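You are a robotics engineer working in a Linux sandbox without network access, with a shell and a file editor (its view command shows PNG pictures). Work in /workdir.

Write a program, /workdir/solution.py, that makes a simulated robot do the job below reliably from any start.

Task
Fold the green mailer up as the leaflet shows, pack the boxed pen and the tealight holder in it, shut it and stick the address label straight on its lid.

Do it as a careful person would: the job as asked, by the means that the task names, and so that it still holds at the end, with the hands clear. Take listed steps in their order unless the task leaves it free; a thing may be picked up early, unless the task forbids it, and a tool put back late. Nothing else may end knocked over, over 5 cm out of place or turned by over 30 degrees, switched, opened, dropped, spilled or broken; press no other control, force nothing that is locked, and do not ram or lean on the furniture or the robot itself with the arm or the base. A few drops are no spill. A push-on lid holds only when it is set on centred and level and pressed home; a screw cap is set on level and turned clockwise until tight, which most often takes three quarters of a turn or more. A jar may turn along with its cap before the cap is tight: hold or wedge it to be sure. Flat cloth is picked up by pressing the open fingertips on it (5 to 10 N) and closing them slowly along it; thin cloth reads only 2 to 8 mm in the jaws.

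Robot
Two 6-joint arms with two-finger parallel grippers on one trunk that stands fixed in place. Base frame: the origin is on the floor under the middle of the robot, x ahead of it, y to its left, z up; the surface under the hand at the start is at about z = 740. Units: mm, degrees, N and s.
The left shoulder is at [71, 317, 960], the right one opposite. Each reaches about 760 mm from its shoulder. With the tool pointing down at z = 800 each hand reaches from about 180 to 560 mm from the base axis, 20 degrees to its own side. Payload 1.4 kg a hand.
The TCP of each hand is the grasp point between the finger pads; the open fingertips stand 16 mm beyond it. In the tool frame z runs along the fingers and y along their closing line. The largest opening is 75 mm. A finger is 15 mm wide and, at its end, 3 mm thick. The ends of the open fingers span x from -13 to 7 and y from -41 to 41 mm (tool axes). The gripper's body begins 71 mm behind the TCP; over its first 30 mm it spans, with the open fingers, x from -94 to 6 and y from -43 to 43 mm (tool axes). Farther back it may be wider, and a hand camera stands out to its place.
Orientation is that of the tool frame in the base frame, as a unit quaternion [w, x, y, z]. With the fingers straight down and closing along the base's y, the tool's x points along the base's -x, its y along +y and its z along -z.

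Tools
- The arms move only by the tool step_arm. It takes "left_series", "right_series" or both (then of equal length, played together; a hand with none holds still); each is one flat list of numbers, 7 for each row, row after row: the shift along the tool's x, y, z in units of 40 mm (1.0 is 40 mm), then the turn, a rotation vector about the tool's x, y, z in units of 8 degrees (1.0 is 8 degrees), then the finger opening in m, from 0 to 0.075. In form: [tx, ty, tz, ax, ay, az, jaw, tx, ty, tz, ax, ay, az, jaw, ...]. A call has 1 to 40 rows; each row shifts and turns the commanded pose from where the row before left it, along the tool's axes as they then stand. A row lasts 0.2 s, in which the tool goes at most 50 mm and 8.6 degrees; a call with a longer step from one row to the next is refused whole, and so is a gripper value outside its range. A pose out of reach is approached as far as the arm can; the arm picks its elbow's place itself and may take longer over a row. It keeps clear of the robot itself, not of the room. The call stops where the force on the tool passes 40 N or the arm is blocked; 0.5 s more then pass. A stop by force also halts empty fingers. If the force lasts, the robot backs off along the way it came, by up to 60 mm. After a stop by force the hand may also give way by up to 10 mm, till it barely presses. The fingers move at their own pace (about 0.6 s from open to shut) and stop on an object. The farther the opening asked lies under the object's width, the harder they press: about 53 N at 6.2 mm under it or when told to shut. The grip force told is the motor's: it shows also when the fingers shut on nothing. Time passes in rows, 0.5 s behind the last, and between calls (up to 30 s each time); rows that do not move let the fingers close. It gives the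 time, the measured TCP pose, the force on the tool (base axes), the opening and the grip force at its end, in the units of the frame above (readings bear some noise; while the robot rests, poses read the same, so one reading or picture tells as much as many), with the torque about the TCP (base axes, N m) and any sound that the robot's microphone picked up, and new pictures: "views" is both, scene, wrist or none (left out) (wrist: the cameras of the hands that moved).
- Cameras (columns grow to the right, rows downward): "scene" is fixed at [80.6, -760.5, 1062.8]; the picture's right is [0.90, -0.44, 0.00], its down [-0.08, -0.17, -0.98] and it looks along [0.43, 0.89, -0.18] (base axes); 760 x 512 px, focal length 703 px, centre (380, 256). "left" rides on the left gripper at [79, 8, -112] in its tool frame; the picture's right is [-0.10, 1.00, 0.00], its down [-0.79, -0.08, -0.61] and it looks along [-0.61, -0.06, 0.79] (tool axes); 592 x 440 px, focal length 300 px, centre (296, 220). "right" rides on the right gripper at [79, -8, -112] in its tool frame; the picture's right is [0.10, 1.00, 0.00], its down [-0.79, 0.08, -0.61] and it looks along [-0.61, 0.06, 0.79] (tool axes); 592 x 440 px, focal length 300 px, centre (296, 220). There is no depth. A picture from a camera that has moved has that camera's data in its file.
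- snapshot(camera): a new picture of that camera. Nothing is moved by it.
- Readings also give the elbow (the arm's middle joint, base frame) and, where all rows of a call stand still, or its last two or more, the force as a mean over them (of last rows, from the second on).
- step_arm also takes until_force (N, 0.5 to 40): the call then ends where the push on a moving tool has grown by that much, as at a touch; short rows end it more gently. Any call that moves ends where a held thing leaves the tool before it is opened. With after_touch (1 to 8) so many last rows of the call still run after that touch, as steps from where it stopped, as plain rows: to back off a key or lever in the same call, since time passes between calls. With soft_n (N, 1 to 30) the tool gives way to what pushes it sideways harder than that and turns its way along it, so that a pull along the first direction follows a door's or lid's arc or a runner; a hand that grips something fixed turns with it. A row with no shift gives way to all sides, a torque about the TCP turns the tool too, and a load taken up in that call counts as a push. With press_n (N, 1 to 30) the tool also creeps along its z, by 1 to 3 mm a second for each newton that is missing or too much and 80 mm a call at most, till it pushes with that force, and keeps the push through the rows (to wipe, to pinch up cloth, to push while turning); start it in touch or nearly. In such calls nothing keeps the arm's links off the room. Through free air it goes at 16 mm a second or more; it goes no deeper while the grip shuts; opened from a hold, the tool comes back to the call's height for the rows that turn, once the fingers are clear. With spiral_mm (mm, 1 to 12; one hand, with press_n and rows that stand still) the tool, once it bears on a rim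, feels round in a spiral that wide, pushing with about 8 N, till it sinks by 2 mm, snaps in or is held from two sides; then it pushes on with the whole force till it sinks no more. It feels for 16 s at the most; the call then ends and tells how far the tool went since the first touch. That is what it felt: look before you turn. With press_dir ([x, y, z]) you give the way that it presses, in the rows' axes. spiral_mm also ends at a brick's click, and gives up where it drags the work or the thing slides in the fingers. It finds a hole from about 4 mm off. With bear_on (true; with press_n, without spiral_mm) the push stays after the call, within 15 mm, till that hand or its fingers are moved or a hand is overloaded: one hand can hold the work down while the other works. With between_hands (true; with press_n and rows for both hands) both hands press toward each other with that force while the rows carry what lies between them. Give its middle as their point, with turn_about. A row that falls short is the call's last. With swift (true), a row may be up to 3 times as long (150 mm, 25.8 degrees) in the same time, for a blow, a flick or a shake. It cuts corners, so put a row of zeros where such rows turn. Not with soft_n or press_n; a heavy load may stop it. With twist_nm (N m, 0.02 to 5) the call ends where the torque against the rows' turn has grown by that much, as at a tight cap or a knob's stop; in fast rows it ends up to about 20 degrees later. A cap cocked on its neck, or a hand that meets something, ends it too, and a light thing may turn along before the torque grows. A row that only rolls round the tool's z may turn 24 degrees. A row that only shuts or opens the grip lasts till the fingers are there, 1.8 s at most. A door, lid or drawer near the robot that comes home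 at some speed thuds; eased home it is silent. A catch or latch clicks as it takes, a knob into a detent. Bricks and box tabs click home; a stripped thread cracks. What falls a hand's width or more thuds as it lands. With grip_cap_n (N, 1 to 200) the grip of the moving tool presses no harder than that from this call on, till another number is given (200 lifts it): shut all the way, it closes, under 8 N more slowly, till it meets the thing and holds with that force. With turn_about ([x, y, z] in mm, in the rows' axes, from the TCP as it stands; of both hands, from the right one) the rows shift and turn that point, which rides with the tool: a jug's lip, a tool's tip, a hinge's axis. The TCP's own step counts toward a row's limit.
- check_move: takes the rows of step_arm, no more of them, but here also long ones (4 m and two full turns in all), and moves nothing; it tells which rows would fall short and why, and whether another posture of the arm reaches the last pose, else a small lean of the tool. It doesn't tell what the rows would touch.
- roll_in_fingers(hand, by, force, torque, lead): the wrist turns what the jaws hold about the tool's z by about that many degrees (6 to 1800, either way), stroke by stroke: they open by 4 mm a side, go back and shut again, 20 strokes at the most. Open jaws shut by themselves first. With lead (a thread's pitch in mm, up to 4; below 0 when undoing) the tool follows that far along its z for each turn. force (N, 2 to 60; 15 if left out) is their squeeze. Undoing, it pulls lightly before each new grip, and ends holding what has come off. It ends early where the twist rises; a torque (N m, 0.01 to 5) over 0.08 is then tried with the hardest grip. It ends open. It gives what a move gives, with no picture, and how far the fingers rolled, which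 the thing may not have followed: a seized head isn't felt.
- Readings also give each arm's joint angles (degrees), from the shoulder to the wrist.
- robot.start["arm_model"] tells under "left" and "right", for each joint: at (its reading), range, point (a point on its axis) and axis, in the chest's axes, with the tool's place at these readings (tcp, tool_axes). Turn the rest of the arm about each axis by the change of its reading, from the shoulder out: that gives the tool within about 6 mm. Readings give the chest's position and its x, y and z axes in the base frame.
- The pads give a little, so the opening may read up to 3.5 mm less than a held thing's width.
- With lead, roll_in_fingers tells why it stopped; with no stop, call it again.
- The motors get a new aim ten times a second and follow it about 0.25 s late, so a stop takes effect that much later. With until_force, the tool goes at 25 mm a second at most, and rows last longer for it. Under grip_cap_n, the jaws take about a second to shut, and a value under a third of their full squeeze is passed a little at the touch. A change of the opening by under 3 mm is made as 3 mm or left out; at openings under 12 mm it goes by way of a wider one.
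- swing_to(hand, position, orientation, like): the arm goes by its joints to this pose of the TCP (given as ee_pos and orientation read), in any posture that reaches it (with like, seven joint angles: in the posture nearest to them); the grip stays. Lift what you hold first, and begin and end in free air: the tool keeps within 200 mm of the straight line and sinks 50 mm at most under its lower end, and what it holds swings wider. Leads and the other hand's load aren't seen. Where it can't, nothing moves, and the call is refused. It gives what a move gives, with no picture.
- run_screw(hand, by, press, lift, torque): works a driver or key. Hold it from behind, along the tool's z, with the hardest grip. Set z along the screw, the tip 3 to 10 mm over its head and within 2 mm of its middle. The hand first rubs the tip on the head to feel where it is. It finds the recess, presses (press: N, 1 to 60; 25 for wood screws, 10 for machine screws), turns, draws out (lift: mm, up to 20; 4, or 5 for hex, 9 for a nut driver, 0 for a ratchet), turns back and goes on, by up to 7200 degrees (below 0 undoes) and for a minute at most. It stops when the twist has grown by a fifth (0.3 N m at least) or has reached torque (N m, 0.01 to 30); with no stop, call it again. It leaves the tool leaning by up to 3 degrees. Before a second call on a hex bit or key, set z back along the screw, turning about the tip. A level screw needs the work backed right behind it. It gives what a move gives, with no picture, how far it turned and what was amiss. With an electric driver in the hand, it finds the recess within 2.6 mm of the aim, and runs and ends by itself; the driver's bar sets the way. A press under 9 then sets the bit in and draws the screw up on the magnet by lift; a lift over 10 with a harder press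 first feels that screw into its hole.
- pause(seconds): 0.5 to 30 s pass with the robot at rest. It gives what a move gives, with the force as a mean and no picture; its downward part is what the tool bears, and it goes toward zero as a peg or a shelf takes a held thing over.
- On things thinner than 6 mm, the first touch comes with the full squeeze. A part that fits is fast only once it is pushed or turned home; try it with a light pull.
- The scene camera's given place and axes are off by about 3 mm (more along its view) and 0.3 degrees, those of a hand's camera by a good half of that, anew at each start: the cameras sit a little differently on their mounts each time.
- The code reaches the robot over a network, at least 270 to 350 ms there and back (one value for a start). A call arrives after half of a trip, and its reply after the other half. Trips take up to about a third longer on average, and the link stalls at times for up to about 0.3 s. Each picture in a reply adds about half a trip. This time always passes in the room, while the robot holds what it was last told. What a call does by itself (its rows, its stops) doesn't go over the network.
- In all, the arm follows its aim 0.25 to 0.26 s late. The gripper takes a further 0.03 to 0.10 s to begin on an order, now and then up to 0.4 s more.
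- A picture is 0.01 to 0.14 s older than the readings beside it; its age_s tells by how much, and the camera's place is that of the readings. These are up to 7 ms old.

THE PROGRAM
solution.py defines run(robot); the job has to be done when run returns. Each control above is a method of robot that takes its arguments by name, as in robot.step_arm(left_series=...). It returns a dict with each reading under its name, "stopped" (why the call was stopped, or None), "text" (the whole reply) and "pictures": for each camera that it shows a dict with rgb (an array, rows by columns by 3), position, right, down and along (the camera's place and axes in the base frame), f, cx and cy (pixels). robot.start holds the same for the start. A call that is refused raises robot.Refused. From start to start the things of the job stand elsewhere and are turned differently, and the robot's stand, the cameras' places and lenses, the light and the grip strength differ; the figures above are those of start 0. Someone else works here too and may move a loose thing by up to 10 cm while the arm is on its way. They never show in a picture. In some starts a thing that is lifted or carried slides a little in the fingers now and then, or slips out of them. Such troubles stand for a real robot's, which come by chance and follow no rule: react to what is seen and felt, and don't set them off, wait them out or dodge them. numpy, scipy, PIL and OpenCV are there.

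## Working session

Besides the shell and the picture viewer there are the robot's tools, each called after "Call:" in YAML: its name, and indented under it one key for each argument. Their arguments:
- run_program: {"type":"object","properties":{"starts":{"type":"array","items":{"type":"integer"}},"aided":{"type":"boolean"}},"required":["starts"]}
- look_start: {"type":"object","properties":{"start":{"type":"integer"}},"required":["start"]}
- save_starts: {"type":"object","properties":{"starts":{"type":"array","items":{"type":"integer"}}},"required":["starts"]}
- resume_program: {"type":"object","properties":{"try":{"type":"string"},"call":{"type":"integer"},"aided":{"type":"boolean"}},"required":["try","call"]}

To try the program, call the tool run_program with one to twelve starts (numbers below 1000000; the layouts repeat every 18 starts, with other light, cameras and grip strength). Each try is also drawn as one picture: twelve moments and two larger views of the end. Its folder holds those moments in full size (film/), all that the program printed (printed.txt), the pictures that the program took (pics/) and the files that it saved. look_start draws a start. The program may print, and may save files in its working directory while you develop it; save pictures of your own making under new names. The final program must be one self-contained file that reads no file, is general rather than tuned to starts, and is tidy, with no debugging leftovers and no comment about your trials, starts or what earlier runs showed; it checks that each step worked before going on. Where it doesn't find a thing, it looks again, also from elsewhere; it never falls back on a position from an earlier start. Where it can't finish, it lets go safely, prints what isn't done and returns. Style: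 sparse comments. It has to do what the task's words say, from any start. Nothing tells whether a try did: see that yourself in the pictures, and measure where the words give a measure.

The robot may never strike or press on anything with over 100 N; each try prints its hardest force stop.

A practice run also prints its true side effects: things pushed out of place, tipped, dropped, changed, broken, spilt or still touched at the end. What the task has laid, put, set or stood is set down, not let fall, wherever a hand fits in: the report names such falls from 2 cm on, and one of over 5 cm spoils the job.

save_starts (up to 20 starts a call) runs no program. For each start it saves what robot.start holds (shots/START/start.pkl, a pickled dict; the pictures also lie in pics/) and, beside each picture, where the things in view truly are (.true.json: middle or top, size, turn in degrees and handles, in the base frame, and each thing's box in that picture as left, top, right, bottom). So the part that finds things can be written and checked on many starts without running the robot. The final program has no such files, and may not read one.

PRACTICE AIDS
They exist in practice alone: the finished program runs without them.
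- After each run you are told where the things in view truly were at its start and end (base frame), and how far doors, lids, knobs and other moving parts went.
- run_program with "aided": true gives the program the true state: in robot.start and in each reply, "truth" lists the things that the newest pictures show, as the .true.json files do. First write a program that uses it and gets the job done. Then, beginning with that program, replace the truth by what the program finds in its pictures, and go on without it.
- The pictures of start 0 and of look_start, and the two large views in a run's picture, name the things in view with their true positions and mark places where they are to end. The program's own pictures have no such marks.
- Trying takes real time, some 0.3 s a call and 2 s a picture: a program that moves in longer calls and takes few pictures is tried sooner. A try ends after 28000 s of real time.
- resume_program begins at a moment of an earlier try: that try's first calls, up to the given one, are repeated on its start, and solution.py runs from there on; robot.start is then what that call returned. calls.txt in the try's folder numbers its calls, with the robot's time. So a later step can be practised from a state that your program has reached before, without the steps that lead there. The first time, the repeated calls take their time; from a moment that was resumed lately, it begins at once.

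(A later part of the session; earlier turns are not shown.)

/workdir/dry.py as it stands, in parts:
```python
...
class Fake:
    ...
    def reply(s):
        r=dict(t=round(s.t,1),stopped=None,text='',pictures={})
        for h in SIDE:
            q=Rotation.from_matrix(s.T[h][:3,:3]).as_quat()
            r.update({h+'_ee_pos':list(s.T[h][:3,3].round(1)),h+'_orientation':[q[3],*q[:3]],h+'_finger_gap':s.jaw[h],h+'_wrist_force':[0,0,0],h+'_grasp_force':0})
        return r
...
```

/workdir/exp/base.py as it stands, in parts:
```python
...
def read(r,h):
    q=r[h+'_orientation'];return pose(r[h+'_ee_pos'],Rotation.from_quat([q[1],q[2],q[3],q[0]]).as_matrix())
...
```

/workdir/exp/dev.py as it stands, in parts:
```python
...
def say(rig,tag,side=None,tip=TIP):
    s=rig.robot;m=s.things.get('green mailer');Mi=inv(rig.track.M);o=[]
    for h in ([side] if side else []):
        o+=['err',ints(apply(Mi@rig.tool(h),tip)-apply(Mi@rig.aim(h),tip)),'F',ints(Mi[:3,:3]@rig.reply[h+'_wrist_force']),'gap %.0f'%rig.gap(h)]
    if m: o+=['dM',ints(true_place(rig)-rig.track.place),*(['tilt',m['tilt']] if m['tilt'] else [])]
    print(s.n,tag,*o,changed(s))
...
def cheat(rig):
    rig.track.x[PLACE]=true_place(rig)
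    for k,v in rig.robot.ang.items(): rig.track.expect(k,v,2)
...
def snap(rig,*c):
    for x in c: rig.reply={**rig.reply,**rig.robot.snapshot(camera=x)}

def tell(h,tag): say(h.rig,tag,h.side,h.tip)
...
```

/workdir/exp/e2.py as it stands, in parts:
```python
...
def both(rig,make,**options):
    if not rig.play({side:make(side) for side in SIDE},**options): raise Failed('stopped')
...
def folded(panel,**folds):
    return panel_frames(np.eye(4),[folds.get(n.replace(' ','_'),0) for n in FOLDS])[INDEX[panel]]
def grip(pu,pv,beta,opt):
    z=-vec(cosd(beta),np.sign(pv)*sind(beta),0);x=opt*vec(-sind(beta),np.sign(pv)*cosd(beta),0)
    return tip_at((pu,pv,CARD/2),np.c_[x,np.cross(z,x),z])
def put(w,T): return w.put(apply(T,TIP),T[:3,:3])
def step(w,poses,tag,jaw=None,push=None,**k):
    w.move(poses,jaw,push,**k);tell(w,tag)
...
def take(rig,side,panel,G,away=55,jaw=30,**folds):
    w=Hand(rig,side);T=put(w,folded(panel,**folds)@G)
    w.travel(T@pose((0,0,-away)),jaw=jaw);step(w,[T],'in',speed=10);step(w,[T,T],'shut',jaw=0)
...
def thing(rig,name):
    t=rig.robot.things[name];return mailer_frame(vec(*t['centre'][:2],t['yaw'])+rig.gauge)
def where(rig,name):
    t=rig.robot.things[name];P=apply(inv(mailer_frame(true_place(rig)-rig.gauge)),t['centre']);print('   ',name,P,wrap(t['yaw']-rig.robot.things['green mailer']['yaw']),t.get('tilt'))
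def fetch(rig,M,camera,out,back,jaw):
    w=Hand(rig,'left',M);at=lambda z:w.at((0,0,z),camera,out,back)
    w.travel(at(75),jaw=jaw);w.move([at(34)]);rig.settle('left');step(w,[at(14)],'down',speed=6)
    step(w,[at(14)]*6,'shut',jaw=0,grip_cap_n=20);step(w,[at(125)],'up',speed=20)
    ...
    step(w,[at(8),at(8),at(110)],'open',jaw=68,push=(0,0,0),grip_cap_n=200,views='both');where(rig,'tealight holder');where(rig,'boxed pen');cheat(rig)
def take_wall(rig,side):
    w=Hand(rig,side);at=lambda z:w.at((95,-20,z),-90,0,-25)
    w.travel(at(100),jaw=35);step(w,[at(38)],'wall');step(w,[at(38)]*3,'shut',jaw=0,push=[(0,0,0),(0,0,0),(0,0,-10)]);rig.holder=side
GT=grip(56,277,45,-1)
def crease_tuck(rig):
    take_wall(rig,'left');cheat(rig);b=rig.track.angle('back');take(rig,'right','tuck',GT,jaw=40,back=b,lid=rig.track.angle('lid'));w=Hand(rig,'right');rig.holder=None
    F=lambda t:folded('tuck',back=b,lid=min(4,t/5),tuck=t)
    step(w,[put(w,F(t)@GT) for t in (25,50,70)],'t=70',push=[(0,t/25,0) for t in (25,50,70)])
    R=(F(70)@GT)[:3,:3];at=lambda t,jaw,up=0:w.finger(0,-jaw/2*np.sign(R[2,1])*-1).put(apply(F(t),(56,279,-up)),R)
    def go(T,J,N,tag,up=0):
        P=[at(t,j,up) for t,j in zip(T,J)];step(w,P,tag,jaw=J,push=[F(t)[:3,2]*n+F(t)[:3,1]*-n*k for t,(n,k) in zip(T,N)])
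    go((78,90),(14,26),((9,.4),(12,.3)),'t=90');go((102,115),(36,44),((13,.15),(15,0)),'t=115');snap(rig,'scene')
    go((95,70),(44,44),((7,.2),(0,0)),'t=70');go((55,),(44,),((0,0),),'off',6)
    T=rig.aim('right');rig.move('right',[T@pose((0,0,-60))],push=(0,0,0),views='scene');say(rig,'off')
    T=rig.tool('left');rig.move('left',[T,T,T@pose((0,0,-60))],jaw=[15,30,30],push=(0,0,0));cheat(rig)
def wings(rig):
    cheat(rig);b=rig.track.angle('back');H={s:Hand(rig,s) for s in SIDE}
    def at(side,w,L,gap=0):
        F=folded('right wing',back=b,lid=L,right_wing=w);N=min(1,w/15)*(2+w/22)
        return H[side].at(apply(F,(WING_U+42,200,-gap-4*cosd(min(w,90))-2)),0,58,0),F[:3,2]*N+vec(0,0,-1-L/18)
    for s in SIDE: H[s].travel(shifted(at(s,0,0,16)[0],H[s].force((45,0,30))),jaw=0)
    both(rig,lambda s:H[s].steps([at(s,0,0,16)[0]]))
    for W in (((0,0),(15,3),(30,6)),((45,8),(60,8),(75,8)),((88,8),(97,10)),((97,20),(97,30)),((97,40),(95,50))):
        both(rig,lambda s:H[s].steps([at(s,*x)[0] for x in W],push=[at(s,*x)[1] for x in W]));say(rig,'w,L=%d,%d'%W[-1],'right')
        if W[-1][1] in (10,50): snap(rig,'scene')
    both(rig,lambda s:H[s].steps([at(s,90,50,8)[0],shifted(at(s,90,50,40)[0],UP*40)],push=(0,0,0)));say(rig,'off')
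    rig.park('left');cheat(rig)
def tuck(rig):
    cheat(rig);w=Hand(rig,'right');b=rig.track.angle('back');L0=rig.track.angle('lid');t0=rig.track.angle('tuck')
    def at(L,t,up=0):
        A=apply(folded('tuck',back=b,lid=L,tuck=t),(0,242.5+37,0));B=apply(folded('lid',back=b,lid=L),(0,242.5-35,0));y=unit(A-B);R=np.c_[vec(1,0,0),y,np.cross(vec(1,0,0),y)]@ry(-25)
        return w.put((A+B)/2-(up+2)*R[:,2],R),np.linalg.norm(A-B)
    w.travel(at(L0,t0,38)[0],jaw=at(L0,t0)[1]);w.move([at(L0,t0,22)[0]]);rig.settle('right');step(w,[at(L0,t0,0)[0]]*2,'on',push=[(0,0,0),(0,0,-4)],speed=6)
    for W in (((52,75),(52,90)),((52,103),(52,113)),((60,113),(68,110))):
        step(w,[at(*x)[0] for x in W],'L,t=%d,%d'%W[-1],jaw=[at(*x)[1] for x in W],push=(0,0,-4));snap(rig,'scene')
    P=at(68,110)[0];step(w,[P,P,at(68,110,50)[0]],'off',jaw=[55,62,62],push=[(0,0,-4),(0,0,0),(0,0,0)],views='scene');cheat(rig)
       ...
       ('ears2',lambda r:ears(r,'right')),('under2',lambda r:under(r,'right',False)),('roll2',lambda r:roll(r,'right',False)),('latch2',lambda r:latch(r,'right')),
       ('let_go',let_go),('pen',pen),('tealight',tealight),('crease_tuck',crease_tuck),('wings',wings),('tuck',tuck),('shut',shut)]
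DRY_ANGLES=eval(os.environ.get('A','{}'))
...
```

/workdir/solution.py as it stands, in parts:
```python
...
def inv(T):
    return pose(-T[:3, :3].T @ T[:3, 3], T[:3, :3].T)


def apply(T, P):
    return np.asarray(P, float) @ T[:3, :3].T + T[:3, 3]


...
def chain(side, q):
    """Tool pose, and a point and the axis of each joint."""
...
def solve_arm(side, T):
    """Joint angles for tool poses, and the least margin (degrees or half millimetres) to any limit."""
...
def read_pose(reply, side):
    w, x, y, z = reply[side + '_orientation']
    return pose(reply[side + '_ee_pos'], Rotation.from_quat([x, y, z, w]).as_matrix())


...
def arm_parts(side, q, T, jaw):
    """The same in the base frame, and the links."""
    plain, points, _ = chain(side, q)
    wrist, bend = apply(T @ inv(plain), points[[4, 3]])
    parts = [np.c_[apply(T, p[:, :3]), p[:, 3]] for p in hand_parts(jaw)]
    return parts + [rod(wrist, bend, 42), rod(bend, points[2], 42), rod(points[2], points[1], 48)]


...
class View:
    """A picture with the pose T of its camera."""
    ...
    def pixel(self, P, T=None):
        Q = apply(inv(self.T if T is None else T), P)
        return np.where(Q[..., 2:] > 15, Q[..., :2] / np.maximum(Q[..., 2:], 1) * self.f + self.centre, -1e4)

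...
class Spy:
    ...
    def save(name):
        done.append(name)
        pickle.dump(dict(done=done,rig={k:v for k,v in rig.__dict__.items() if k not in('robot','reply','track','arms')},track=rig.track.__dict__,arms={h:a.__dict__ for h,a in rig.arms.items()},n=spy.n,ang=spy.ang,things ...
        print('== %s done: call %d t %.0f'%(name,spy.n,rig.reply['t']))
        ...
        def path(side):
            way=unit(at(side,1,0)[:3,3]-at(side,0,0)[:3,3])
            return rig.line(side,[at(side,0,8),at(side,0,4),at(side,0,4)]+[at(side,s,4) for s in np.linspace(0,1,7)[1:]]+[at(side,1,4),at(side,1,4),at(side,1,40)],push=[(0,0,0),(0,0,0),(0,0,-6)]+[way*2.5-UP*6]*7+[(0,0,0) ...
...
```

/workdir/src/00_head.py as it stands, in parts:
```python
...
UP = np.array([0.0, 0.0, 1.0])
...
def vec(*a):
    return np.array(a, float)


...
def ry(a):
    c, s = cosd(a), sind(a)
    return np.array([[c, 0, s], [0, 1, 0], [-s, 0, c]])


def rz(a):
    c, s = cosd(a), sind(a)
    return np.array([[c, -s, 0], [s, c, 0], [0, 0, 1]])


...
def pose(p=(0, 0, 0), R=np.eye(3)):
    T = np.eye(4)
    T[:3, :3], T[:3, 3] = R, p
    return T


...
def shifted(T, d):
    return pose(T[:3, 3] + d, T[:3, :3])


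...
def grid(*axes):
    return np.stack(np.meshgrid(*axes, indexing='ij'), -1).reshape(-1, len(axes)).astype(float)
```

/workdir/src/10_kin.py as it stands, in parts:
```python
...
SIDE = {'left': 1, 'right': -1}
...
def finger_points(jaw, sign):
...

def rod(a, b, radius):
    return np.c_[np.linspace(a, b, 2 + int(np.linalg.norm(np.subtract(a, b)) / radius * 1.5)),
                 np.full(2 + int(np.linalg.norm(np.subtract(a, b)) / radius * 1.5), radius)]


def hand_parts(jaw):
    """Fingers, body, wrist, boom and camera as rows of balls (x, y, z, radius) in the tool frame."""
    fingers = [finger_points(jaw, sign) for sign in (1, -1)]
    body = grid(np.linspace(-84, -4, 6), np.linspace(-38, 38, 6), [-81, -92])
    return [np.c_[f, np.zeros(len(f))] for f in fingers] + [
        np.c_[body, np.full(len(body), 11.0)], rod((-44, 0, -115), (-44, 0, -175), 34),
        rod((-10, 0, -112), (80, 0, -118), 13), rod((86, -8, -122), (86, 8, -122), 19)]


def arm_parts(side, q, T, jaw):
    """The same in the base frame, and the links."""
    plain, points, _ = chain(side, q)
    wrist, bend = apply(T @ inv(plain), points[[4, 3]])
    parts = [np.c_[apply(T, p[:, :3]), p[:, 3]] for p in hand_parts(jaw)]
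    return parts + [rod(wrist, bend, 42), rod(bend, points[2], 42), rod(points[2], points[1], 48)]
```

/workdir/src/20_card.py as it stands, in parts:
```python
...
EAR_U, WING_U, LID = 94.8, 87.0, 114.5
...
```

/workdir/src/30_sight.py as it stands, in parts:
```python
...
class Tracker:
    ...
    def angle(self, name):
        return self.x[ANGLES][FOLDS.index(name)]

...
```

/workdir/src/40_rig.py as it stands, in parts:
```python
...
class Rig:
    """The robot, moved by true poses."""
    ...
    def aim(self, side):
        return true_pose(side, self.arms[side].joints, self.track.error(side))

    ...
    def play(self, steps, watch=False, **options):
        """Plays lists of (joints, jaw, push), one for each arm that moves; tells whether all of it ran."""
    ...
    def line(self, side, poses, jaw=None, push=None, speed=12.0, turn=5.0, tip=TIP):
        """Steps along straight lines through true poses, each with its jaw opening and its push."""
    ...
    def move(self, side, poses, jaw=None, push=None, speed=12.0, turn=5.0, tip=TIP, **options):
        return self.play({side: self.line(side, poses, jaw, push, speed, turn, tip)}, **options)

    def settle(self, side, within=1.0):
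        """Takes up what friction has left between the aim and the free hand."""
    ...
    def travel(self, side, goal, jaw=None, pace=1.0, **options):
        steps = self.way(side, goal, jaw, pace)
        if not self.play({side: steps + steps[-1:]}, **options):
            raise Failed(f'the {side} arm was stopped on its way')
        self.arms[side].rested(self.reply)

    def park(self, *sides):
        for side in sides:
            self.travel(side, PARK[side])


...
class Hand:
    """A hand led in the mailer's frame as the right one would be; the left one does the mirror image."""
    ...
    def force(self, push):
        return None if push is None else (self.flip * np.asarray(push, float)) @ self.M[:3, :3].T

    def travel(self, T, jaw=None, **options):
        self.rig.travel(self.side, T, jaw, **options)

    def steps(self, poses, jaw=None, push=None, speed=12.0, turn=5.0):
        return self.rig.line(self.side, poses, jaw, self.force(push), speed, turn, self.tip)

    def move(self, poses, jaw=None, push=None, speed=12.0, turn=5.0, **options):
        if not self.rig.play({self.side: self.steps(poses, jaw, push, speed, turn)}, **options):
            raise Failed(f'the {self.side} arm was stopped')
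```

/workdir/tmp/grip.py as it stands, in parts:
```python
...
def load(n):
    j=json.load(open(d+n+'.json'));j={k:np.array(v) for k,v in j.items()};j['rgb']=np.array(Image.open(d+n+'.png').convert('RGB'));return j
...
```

View /workdir/runs/054_start3/film.png

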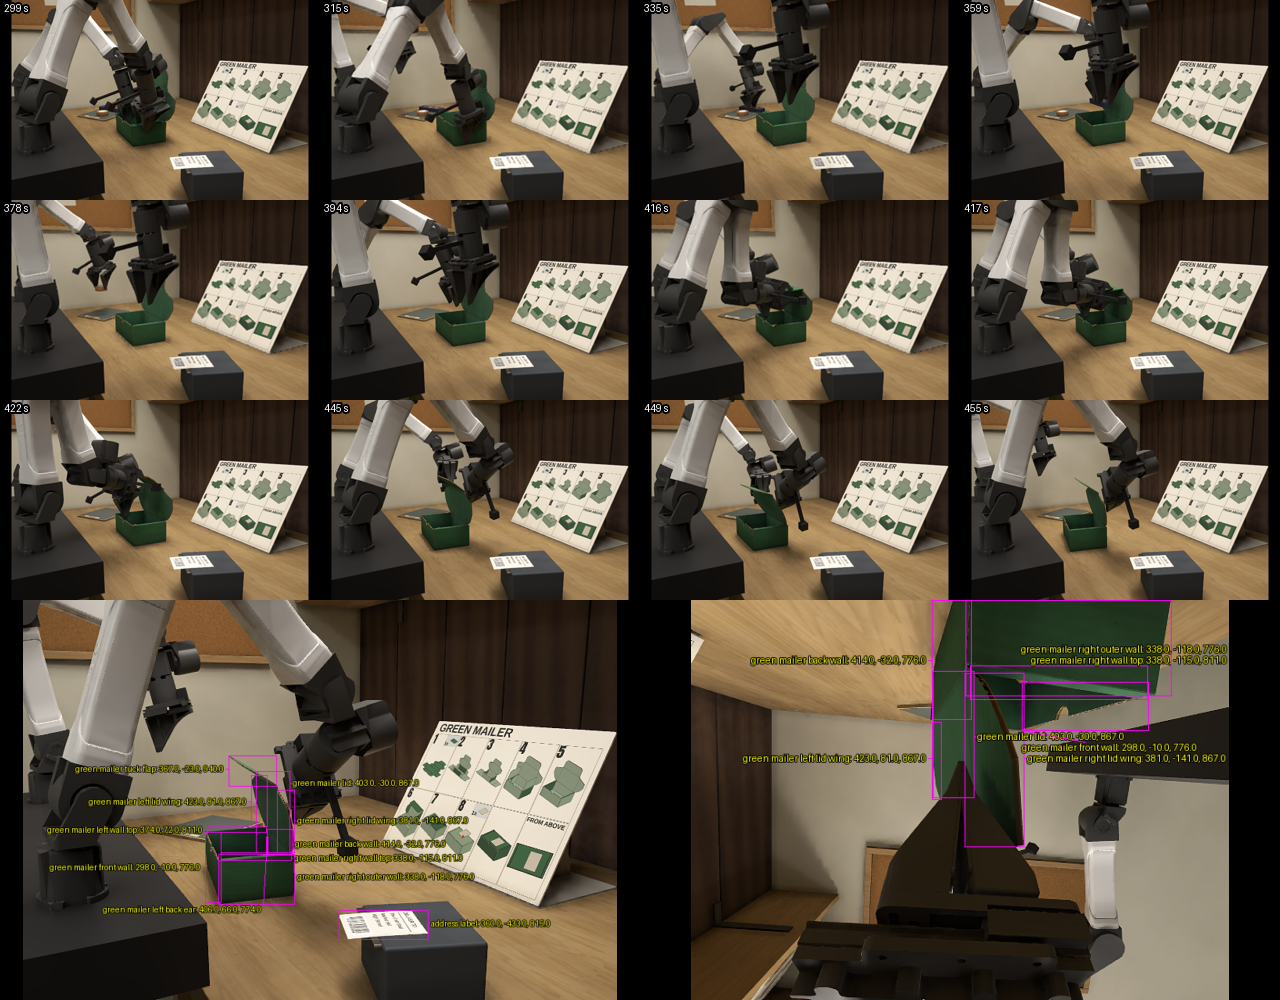

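```bash
cd /workdir && cat build.py mont.py dry.py; ls runs/*/fits.pkl | tail; ls tmp | head -80
```

```text
import sys,glob
parts=sorted(glob.glob('/workdir/src/*.py'))+sys.argv[1:]
open('/workdir/solution.py','w').write('\n\n'.join(open(p).read().rstrip('\n')+'\n' for p in parts))
import py_compile;py_compile.compile('/workdir/solution.py',cfile='/tmp/x.pyc',doraise=True)
import sys,numpy as np,cv2
from PIL import Image
# usage: mont.py out cols scale files...
out,cols,sc=sys.argv[1],int(sys.argv[2]),float(sys.argv[3])
ims=[]
for f in sys.argv[4:]:
    im=np.array(Image.open(f).convert('RGB'))
    if len(sys.argv)>5: im=cv2.resize(im,(int(592*sc),int(440*sc)) if im.shape[1]<700 else (int(592*sc),int(592*sc*im.shape[0]/im.shape[1])),interpolation=cv2.INTER_AREA if sc<1 else cv2.INTER_CUBIC)
    else: im=cv2.resize(im,None,fx=sc,fy=sc,interpolation=cv2.INTER_CUBIC)
    im=(255*(im/255.)**0.75).astype(np.uint8)
    cv2.putText(im,f.split('/')[-1][:-4],(4,14),0,.5,(255,255,0),1)
    ims.append(im)
H=max(i.shape[0] for i in ims);W=max(i.shape[1] for i in ims)
rows=(len(ims)+cols-1)//cols
A=np.zeros((rows*H,cols*W,3),np.uint8)
for k,i in enumerate(ims): A[k//cols*H:k//cols*H+i.shape[0],k%cols*W:k%cols*W+i.shape[1]]=i
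Image.fromarray(A).save(out)
"""dry.py [state-file-substring | x,y,yaw:stage] : runs solution.py's stages on a perfect, blind robot (reach check)."""
import sys,pickle,glob,os,numpy as np
sys.path.insert(0,'/workdir');os.makedirs('/tmp/dry',exist_ok=True);os.chdir('/tmp/dry')
import solution as S
from solution import *
class Fake:
    Refused=RuntimeError
    def __init__(s,T,jaw,t):
        s.T=T;s.jaw=jaw;s.t=t;s.start=s.reply();s.low=99;s.rows=0
    def reply(s):
        r=dict(t=round(s.t,1),stopped=None,text='',pictures={})
        for h in SIDE:
            q=Rotation.from_matrix(s.T[h][:3,:3]).as_quat()
            r.update({h+'_ee_pos':list(s.T[h][:3,3].round(1)),h+'_orientation':[q[3],*q[:3]],h+'_finger_gap':s.jaw[h],h+'_wrist_force':[0,0,0],h+'_grasp_force':0})
        return r
    def step_arm(s,**k):
        for h in SIDE:
            A=np.reshape(k.get(h+'_series',[]),(-1,7))
            for r in A:
                if np.linalg.norm(r[:3])*40>50 or np.linalg.norm(r[3:6])*8>8.6: print('ROW TOO LONG',r)
                s.T[h]=s.T[h]@pose(r[:3]*40,rot(r[3:6]*8));s.jaw[h]=r[6]*1000;s.low=min(s.low,solve_arm(h,s.T[h])[1])
            s.t+=.2*len(A)
        s.t+=1;return s.reply()
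    def snapshot(s,**k): return s.reply()
    def pause(s,**k): return s.reply()
def go(steps,place=None,first=None,angles={},quiet=False,state=None):
    f=Fake({h:PARK[h].copy() for h in SIDE},{h:75. for h in SIDE},0.);spy=S.SPY=S.Spy(f);spy.ang={n:150 for n in FOLDS};rig=S.RIG=Rig(spy);rig.dry=True;rig.rest=75;rig.gauge=0;spy.things={'boxed pen':dict(centre=[456,402,758],yaw=-58),'tealight holder':dict(centre=[389,339,759],yaw=-60),'address label':dict(centre=[360,-433,815],yaw=-111)}
    if place is not None: rig.track.x[PLACE]=place
    for k,v in angles.items(): rig.track.expect(k,v,2)
    names=[n for n,_ in steps];out=[]
    for n,fn in steps[names.index(first):]:
        f.low=99;t=f.t
        try: fn(rig);out.append('%s %.0f (%.0fs)'%(n,f.low,f.t-t))
        except Failed as e:
            import traceback;tb=[x for x in traceback.extract_tb(sys.exc_info()[2]) if x.name not in('go','line','steps','move','route','way','travel')]
            out.append('%s FAILED %s @%s:%d'%(n,e,tb[-1].name,tb[-1].lineno));break
    print(place,'; '.join(out))
for n in ('say','est','clear','tell','cheat','rep','where'): setattr(S,n,lambda *a,**k:None)
S.look=lambda rig,*a,**k:[]
if __name__=='__main__':
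    for p in sys.argv[2:]: go(S.STEPS,eval(p),sys.argv[1],getattr(S,'DRY_ANGLES',{}))
runs/021_start3/fits.pkl
runs/022_start3/fits.pkl
runs/024_start3/fits.pkl
runs/025_start3/fits.pkl
runs/026_start3/fits.pkl
runs/027_start3/fits.pkl
runs/028_start3/fits.pkl
runs/031_start3/fits.pkl
runs/039_start3/fits.pkl
runs/041_start3/fits.pkl
D.pkl
bundle.py
cal.pkl
calib_off.py
fing.py
fing2.py
flat.py
grip.py
h1.py
h2.py
kinfit.py
lag.py
leaf.png
leaf.py
lg.py
m.png
maps.py
o.png
ortho.npy
ortho.py
s1.py
s2.py
s3.py
s4.py
s5.py
s6.py
s7.py
sheet0.png
sheet1.png
sheet2.png
state
stiff.py
t1.py
t2.py
```

```bash
cd /workdir && cat > exp/e4.py <<'E'
def run(robot):
    rig=Rig(robot);out=[]
    for q in ([0,15,100,40,0,0],[-60,5,100,30,0,0],[-105,-20,120,30,0,0],[-60,5,100,30,60,0],[-30,5,100,0,-60,90],[50,10,110,20,0,0]):
        a=rig.arms['right'].joints;rig.play({'right':[(x,75 if len(out)<3 else 0,np.zeros(3)) for x in np.linspace(a,q,30)]},views='scene')
        out.append({k:v for k,v in rig.reply.items()})
    pickle.dump(out,open('arm.pkl','wb'))
E
python3 build.py exp/dev.py exp/e4.py
```

```text
(no output)
```

Call:
run_program:
  starts: [3]

```text
start 3: the program ran to its end; ended at 43 s after 6 calls; force stops 0; side effects: none; picture: runs/055_start3/film.png
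truly, at the start (base frame, mm): green mailer middle [384.0, -3.0, 741.0], turned -75.0 degrees; boxed pen middle [456.0, 402.0, 758.0], turned -58.0 degrees; green mailer inside top [387.0, -2.0, 743.0], turned -75.0 degrees; tealight holder middle [388.0, 339.0, 759.0], turned -60.0 degrees; address label middle [360.0, -433.0, 815.0], turned -111.0 degrees; green mailer right front ear middle [326.0, -144.0, 741.0], turned to -0.0 degrees (shut 90.0, open 0.0); green mailer front wall middle [294.0, -27.0, 741.0], turned to 0.0 degrees (shut 90.0, open 0.0); green mailer right outer wall middle [418.0, -131.0, 741.0], turned to -0.0 degrees (shut 90.0, open 0.0); green mailer left inner wall middle [330.0, 198.0, 741.0], turned to 0.0 degrees (shut 90.0, open 0.0); green mailer left wall top middle [339.0, 162.0, 741.0], turned to 0.0 degrees (shut 90.0, open 0.0); green mailer right wall top middle [428.0, -168.0, 741.0], turned to 0.0 degrees (shut 90.0, open 0.0); green mailer left outer wall middle [349.0, 126.0, 741.0], turned to -0.0 degrees (shut 90.0, open 0.0); green mailer right inner wall middle [437.0, -204.0, 741.0], turned to 0.0 degrees (shut 90.0, open 0.0); green mailer left back ear middle [441.0, 138.0, 741.0], turned to 0.0 degrees (shut 90.0, open 0.0); green mailer left front ear middle [263.0, 91.0, 741.0], turned to -0.0 degrees (shut 90.0, open 0.0); green mailer right back ear middle [504.0, -96.0, 741.0], turned to 0.0 degrees (shut 90.0, open 0.0)
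truly, at the end (base frame, mm): green mailer middle [384.0, -3.0, 741.0], turned -75.0 degrees; boxed pen middle [456.0, 402.0, 758.0], turned -58.0 degrees; green mailer inside top [387.0, -2.0, 743.0], turned -75.0 degrees; tealight holder middle [388.0, 339.0, 759.0], turned -60.0 degrees; address label middle [360.0, -433.0, 815.0], turned -111.0 degrees; green mailer front wall middle [294.0, -27.0, 741.0], turned to 0.0 degrees (shut 90.0, open 0.0); green mailer left front ear middle [263.0, 91.0, 741.0], turned to -0.0 degrees (shut 90.0, open 0.0); green mailer left outer wall middle [349.0, 126.0, 741.0], turned to -0.0 degrees (shut 90.0, open 0.0); green mailer left wall top middle [339.0, 162.0, 741.0], turned to 0.0 degrees (shut 90.0, open 0.0); green mailer left inner wall middle [330.0, 198.0, 741.0], turned to 0.0 degrees (shut 90.0, open 0.0); green mailer back wall middle [474.0, 21.0, 741.0], turned to -0.0 degrees (shut 90.0, open 0.0); green mailer left back ear middle [441.0, 138.0, 741.0], turned to 0.0 degrees (shut 90.0, open 0.0); green mailer right front ear middle [326.0, -144.0, 741.0], turned to -0.0 degrees (shut 90.0, open 0.0); green mailer right outer wall middle [418.0, -131.0, 741.0], turned to -0.0 degrees (shut 90.0, open 0.0); green mailer right back ear middle [504.0, -96.0, 741.0], turned to 0.0 degrees (shut 90.0, open 0.0); green mailer right wall top middle [428.0, -168.0, 741.0], turned to 0.0 degrees (shut 90.0, open 0.0)
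truly, parts that move: green mailer right front ear turns from 90 (shut) to 0 (open) degrees: -0 at the start, -0 to -0 on the way, -0 at the end; green mailer front wall turns from 90 (shut) to 0 (open) degrees: 0 at the start, 0 to 0 on the way, 0 at the end; green mailer right outer wall turns from 90 (shut) to 0 (open) degrees: -0 at the start, -0 to -0 on the way, -0 at the end; green mailer left inner wall turns from 90 (shut) to 0 (open) degrees: 0 at the start, 0 to 0 on the way, 0 at the end; green mailer left wall top turns from 90 (shut) to 0 (open) degrees: 0 at the start, 0 to 0 on the way, 0 at the end; green mailer right wall top turns from 90 (shut) to 0 (open) degrees: 0 at the start, 0 to 0 on the way, 0 at the end; green mailer left outer wall turns from 90 (shut) to 0 (open) degrees: -0 at the start, -0 to -0 on the way, -0 at the end; green mailer right inner wall turns from 90 (shut) to 0 (open) degrees: 0 at the start, 0 to 0 on the way, 0 at the end
```

```bash
cd /workdir && cat > tmp/ov.py <<'E'
import sys,pickle;sys.path.insert(0,'/workdir')
from solution import *
R=pickle.load(open('runs/055_start3/arm.pkl','rb'));ims=[]
for r in R:
    v=View('scene',r['pictures']['scene']);im=(255*(r['pictures']['scene']['rgb']/255.)**.5).astype(np.uint8).copy()
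    T=read_pose(r,'right');q=solve_arm('right',T)[0]
    if len(sys.argv)>1:
      for p in arm_parts('right',q,T,r['right_finger_gap'])[2:]:
        m=np.zeros(im.shape[:2],np.uint8)
        for b in p:
            Q=apply(inv(v.T),b[:3])
            if Q[2]>50: cv2.circle(m,tuple(int(x) for x in v.pixel(b[:3])),int(b[3]*v.f/Q[2]),1,-1)
        cv2.drawContours(im,cv2.findContours(m,cv2.RETR_EXTERNAL,cv2.CHAIN_APPROX_NONE)[0],-1,(0,255,255),1)
    for p in chain('right',q)[1]: cv2.circle(im,tuple(int(x) for x in v.pixel(p)),3,(255,0,0),-1)
    ims.append(im)
from PIL import Image
Image.fromarray(np.vstack([np.hstack(ims[k:k+2]) for k in (0,2,4)])).save('tmp/o.png')
E
python3 tmp/ov.py 1
```

```text
(no output)
```

View /workdir/tmp/o.png

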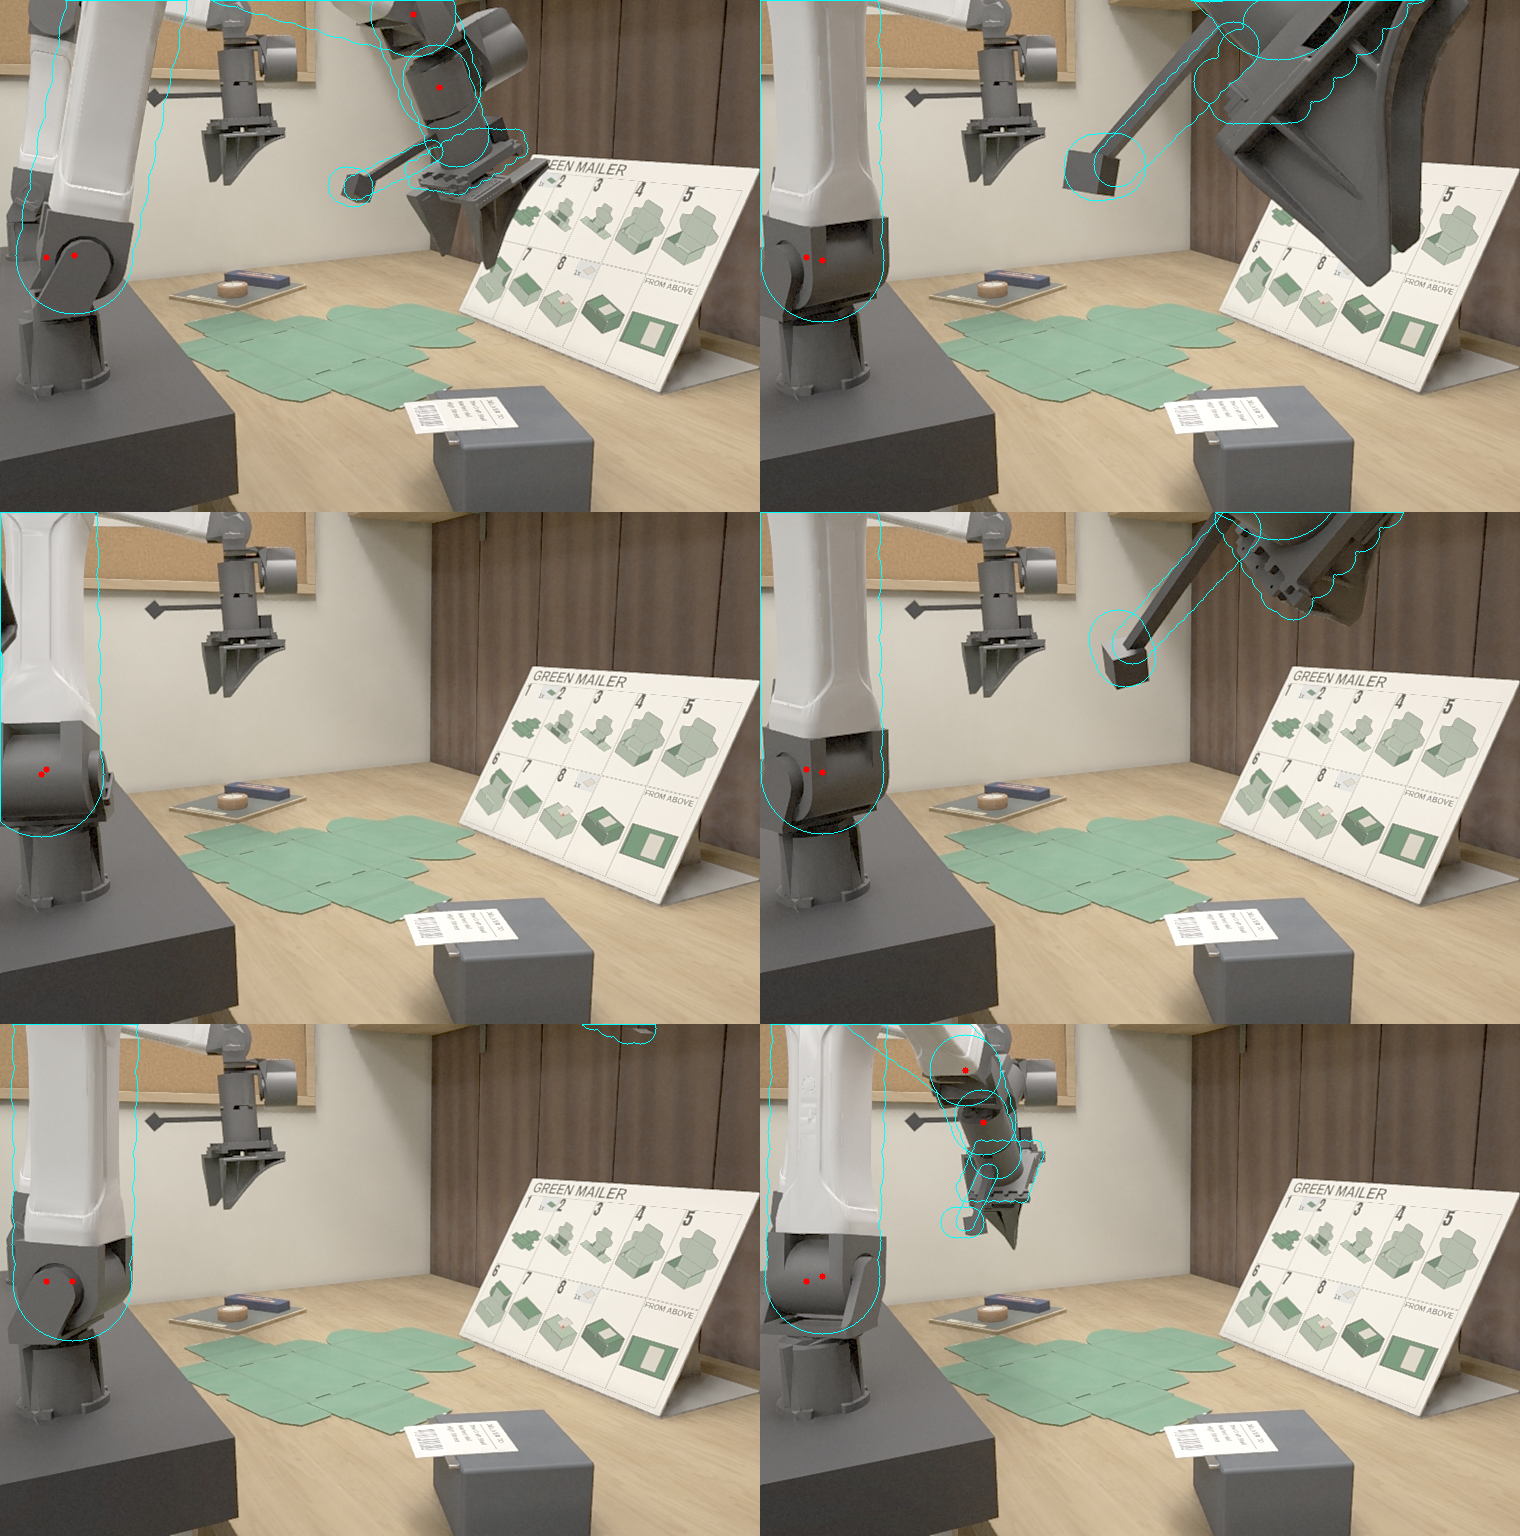

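```bash
cd /workdir && python3 - <<'E'
s=open('src/10_kin.py').read()
a=s.index('def rod(');
s=s[:a]+'''def rod(a, b, radius):
    count = 2 + int(np.linalg.norm(np.subtract(a, b)) / max(radius, 10) * 1.2)
    return np.c_[np.linspace(a, b, count), np.full(count, radius)]


def hand_parts(side, jaw):
    """Fingers, body, wrist, boom and camera as rows of balls (x, y, z, radius) in the tool frame."""
    fingers = [finger_points(jaw, sign) for sign in (1, -1)]
    body = grid(np.linspace(-86, -4, 6), np.linspace(-38, 38, 6), [-80])
    body = np.vstack([body, grid([-72, -16], [-34, 34], [-102])])
    camera = (85, 8 * SIDE[side], -120)
    return [np.c_[f, np.zeros(len(f))] for f in fingers] + [
        np.c_[body, np.full(len(body), 11.0)], rod((-44, 0, -112), (-44, 0, -175), 33),
        rod((-15, 2 * SIDE[side], -128), camera, 7), rod(camera, camera, 17)]


def arm_parts(side, q, T, jaw):
    """The same in the base frame, then the wrist's motors and the links."""
    plain, points, axes = chain(side, q)
    ahead = rz(q[0]) @ ry(q[1] + q[2] - 90)
    wrist, bend, near, far = apply(T @ inv(plain), [points[4], points[3], points[4] + 50 * axes[4], points[4] + 72 * axes[4]])
    parts = [np.c_[apply(T, p[:, :3]), p[:, 3]] for p in hand_parts(side, jaw)]
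    return parts + [rod(near, far, 36), rod(near, bend, 30), rod(wrist, bend, 38),
                    rod(bend, points[2] + ahead @ vec(40, 0, 60), 36), rod(points[2], points[1], 46)]
'''
open('src/10_kin.py','w').write(s)
s=open('tmp/ov.py').read()
s=s.replace("for r in R:","for r in [R[0],R[1],R[5],R[3]]:").replace("for k in (0,2,4)","for k in (0,2)").replace("ims.append(im)","ims.append(im[:300,120:700])")
s=s.replace("    T=read_pose(r,'right');q=solve_arm('right',T)[0]\n    if len(sys.argv)>1:\n      for p in arm_parts('right',q,T,r['right_finger_gap'])[2:]:","    for h in SIDE:\n      T=read_pose(r,h);q=solve_arm(h,T)[0]\n      for p in arm_parts(h,q,T,r[h+'_finger_gap'])[2:]:")
open('tmp/ov.py','w').write(s)
E
python3 build.py exp/dev.py exp/e2.py; python3 tmp/ov.py 1
```

```text
(no output)
```

View /workdir/tmp/o.png

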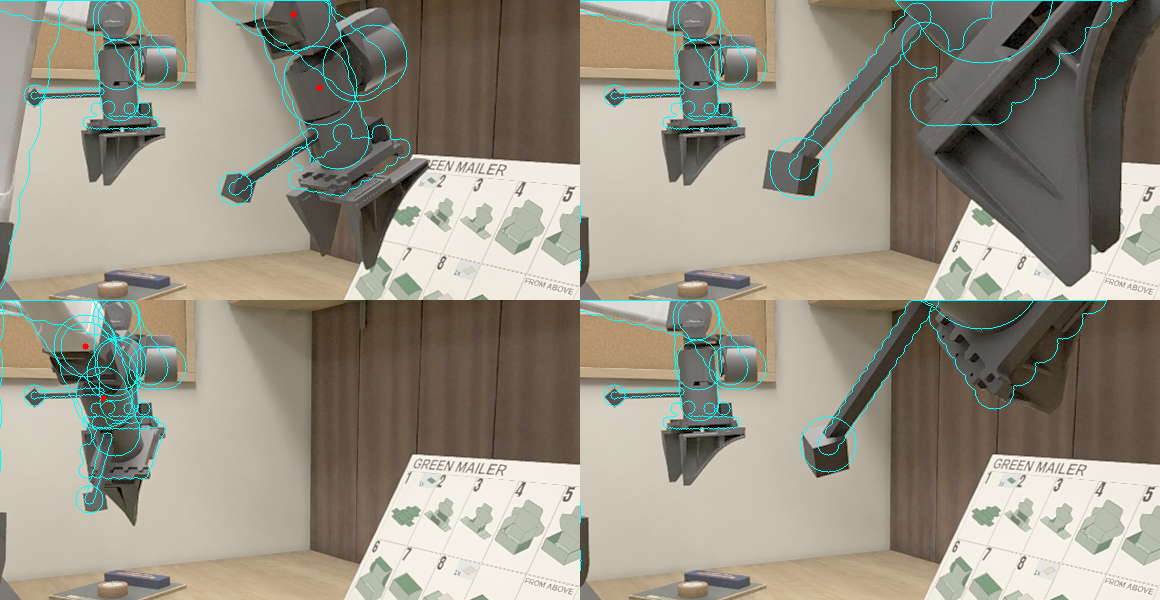

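```bash
cd /workdir && python3 - <<'E'
s=open('exp/e2.py').read()
a=s.index('def fetch(');b=s.index('def take_wall(')
s=s[:a]+'''def jaws(rig,jaw,*sides,rows=3,**k):
    rig.play({s:[(rig.arms[s].joints,jaw,rig.arms[s].push*(jaw==0))]*rows for s in sides},**k)
def fetch(rig,M,camera,out,back,jaw):
    w=Hand(rig,'left',M);at=lambda z:w.at((0,0,z),camera,out,back)
    w.travel(at(75),jaw=jaw);w.move([at(34)]);rig.settle('left');step(w,[at(13)],'down',speed=6)
    jaws(rig,0,'left',rows=6,grip_cap_n=20);step(w,[at(125)],'up',speed=20)
def pen(rig):
    fetch(rig,thing(rig,'boxed pen'),0,20,-12,68);cheat(rig)
    w=Hand(rig,'left');at=lambda v,z,b=-12:w.at((0,v,z),0,20,b)
    w.travel(at(12,105),pace=.6);w.move([at(12,30)]);rig.settle('left');where(rig,'boxed pen');step(w,[at(12,8),at(12,7)],'set',push=[(0,0,0),(0,0,-3)],speed=5)
    jaws(rig,50,'left',grip_cap_n=200);tell(w,'open');where(rig,'boxed pen')
    step(w,[at(10,40)],'up');jaws(rig,0,'left');step(w,[at(-24,40,-8),at(-24,12,-8)],'before');
    step(w,[at(13,12,-15),at(13,12,-15),at(5,12,-15),at(0,110)],'pushed',speed=8,views='both');where(rig,'boxed pen');cheat(rig)
def tealight(rig):
    M=thing(rig,'tealight holder');M[:3,:3]=rz(-60)
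    fetch(rig,M,-90,0,-22,75);cheat(rig)
    w=Hand(rig,'left');at=lambda z:w.at((0,-18,z),-90,0,-22)
    w.travel(at(105),pace=.6);w.move([at(35)]);rig.settle('left');where(rig,'tealight holder');step(w,[at(8),at(7)],'set',push=[(0,0,0),(0,0,-3)],speed=5)
    jaws(rig,68,'left',grip_cap_n=200);step(w,[at(110)],'open',views='both');where(rig,'tealight holder');where(rig,'boxed pen');cheat(rig)
'''+s[b:]
a=s.index('def crease_tuck(');b=s.index('def wings(')
s=s[:a]+'''def crease_tuck(rig):
    take_wall(rig,'left');cheat(rig);b=rig.track.angle('back');take(rig,'right','tuck',GT,jaw=40,back=b,lid=rig.track.angle('lid'));w=Hand(rig,'right');h=Hand(rig,'left');rig.holder=None
    F=lambda t,L:folded('tuck',back=b,lid=L,tuck=t)
    def go(T,L,P,D):
        both(rig,lambda s:w.steps([put(w,F(t,l)@GT) for t,l in zip(T,L)],push=P) if s=='right' else h.steps([rig.aim('left')]*2,push=(0,-P[-1][1]*.5,-D)));tell(w,'t,L=%d,%d'%(T[-1],L[-1]))
    go((25,50,70),(3,0,0),[(0,t/25,0) for t in (25,50,70)],14)
    go((85,95),(-8,-16),[(0,4,-2),(0,5.5,-3)],18)
    go((105,115),(-24,-32),[(0,6,-4),(0,7,-5)],22);snap(rig,'scene')
    go((90,60),(-15,-5),[(0,3,0),(0,0,0)],12)
    jaws(rig,30,*SIDE)
    rig.play({s:rig.line(s,[rig.aim(s)@pose((0,0,-60))]) for s in SIDE});say(rig,'off');cheat(rig)
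GW=grip(121,200,55,-1)
def crease_wings(rig):
    cheat(rig);b=rig.track.angle('back');L=rig.track.angle('lid');H={s:Hand(rig,s) for s in SIDE}
    at=lambda s,w,L=L:put(H[s],folded('right wing',back=b,lid=L,right_wing=w)@GW)
    for s in SIDE: H[s].travel(at(s,0)@pose((0,0,-50)),jaw=35)
    both(rig,lambda s:H[s].steps([at(s,0)]));jaws(rig,0,*SIDE);say(rig,'shut','right')
    for W in ((30,60),(80,100)):
        both(rig,lambda s:H[s].steps([at(s,w,0) for w in W],push=[(-w/40,0,0) for w in W]));say(rig,'w=%d'%W[-1],'right')
    snap(rig,'scene');both(rig,lambda s:H[s].steps([at(s,w,0) for w in (75,52)],push=(0,0,0)));jaws(rig,30,*SIDE)
    rig.play({s:rig.line(s,[rig.aim(s)@pose((0,0,-50))]) for s in SIDE});say(rig,'off');cheat(rig)
'''+s[b:]
a=s.index('def wings(');b=s.index('def tuck(')
s=s[:a]+'''def wings(rig):
    cheat(rig);b=rig.track.angle('back');H={s:Hand(rig,s) for s in SIDE};w0=rig.track.angle('right wing');L0=rig.track.angle('lid')
    def at(side,w,L,gap=0):
        F=folded('right wing',back=b,lid=L,right_wing=w);N=max(0,w-w0)*.16
        return H[side].at(apply(F,(WING_U+38,205,-gap-4)),-150,45,-15),vec(-N,0,0)+F[:3,0]*L/20
    for s in SIDE: H[s].travel(shifted(at(s,w0,L0,16)[0],H[s].force((35,0,25))),jaw=0)
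    both(rig,lambda s:H[s].steps([at(s,w0,L0,12)[0]]))
    for W in (((w0,L0),(75,L0+3),(93,8)),((95,20),(95,30)),((95,40),(93,50))):
        both(rig,lambda s:H[s].steps([at(s,*x)[0] for x in W],push=[at(s,*x)[1] for x in W]));say(rig,'w,L=%d,%d'%W[-1],'right')
        if W[-1][1] in (8,50): snap(rig,'scene')
    both(rig,lambda s:H[s].steps([at(s,90,50,8)[0],shifted(at(s,90,50,40)[0],UP*40)],push=(0,0,0)));say(rig,'off')
    rig.park('left');cheat(rig)
'''+s[b:]
s=s.replace("('wings',wings)","('crease_wings',crease_wings),('wings',wings)")
open('exp/e2.py','w').write(s)
E
python3 build.py exp/dev.py exp/e2.py; A="{'back':88,'front':88}" python3 dry.py pen 428,-6,-93 390,0,-90;  A="{'back':88,'front':88,'tuck':58}" python3 dry.py crease_wings 428,-6,-93 390,0,-90; A="{'back':88,'front':88,'tuck':58,'right wing':52,'left wing':52}" python3 dry.py wings 428,-6,-93 390,0,-90;A="{'back':88,'front':88,'tuck':58,'right wing':88,'left wing':88,'lid':48}" python3 dry.py tuck 428,-6,-93 390,0,-90
```

```text
(428, -6, -93) pen 33 (35s); tealight 34 (30s); crease_tuck 11 (40s); crease_wings 10 (34s); wings 27 (31s); tuck FAILED the right arm does not reach there @tuck:1250
(390, 0, -90) pen 33 (35s); tealight 35 (30s); crease_tuck 9 (40s); crease_wings 21 (34s); wings 27 (31s); tuck FAILED the right arm does not reach there @tuck:1250
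(428, -6, -93) crease_wings 10 (33s); wings 27 (31s); tuck FAILED the right arm does not reach there @tuck:1250
(390, 0, -90) crease_wings 22 (33s); wings 27 (31s); tuck FAILED the right arm does not reach there @tuck:1250
(428, -6, -93) wings 27 (27s); tuck FAILED the right arm does not reach there @tuck:1250
(390, 0, -90) wings 27 (27s); tuck FAILED the right arm does not reach there @tuck:1250
{'front': 150, 'back': 150, 'lid': 150, 'tuck': 150, 'right front ear': 150, 'right back ear': 150, 'right outer': 150, 'right top': 150, 'right inner': 150, 'right wing': 150, 'left front ear': 150, 'left back ear': 150, 'left outer': 150, 'left top': 150, 'left inner': 150, 'left wing': 150}
(428, -6, -93) tuck 12 (16s); shut 2 (17s)
{'front': 150, 'back': 150, 'lid': 150, 'tuck': 150, 'right front ear': 150, 'right back ear': 150, 'right outer': 150, 'right top': 150, 'right inner': 150, 'right wing': 150, 'left front ear': 150, 'left back ear': 150, 'left outer': 150, 'left top': 150, 'left inner': 150, 'left wing': 150}
(390, 0, -90) tuck 18 (16s); shut 10 (17s)
```

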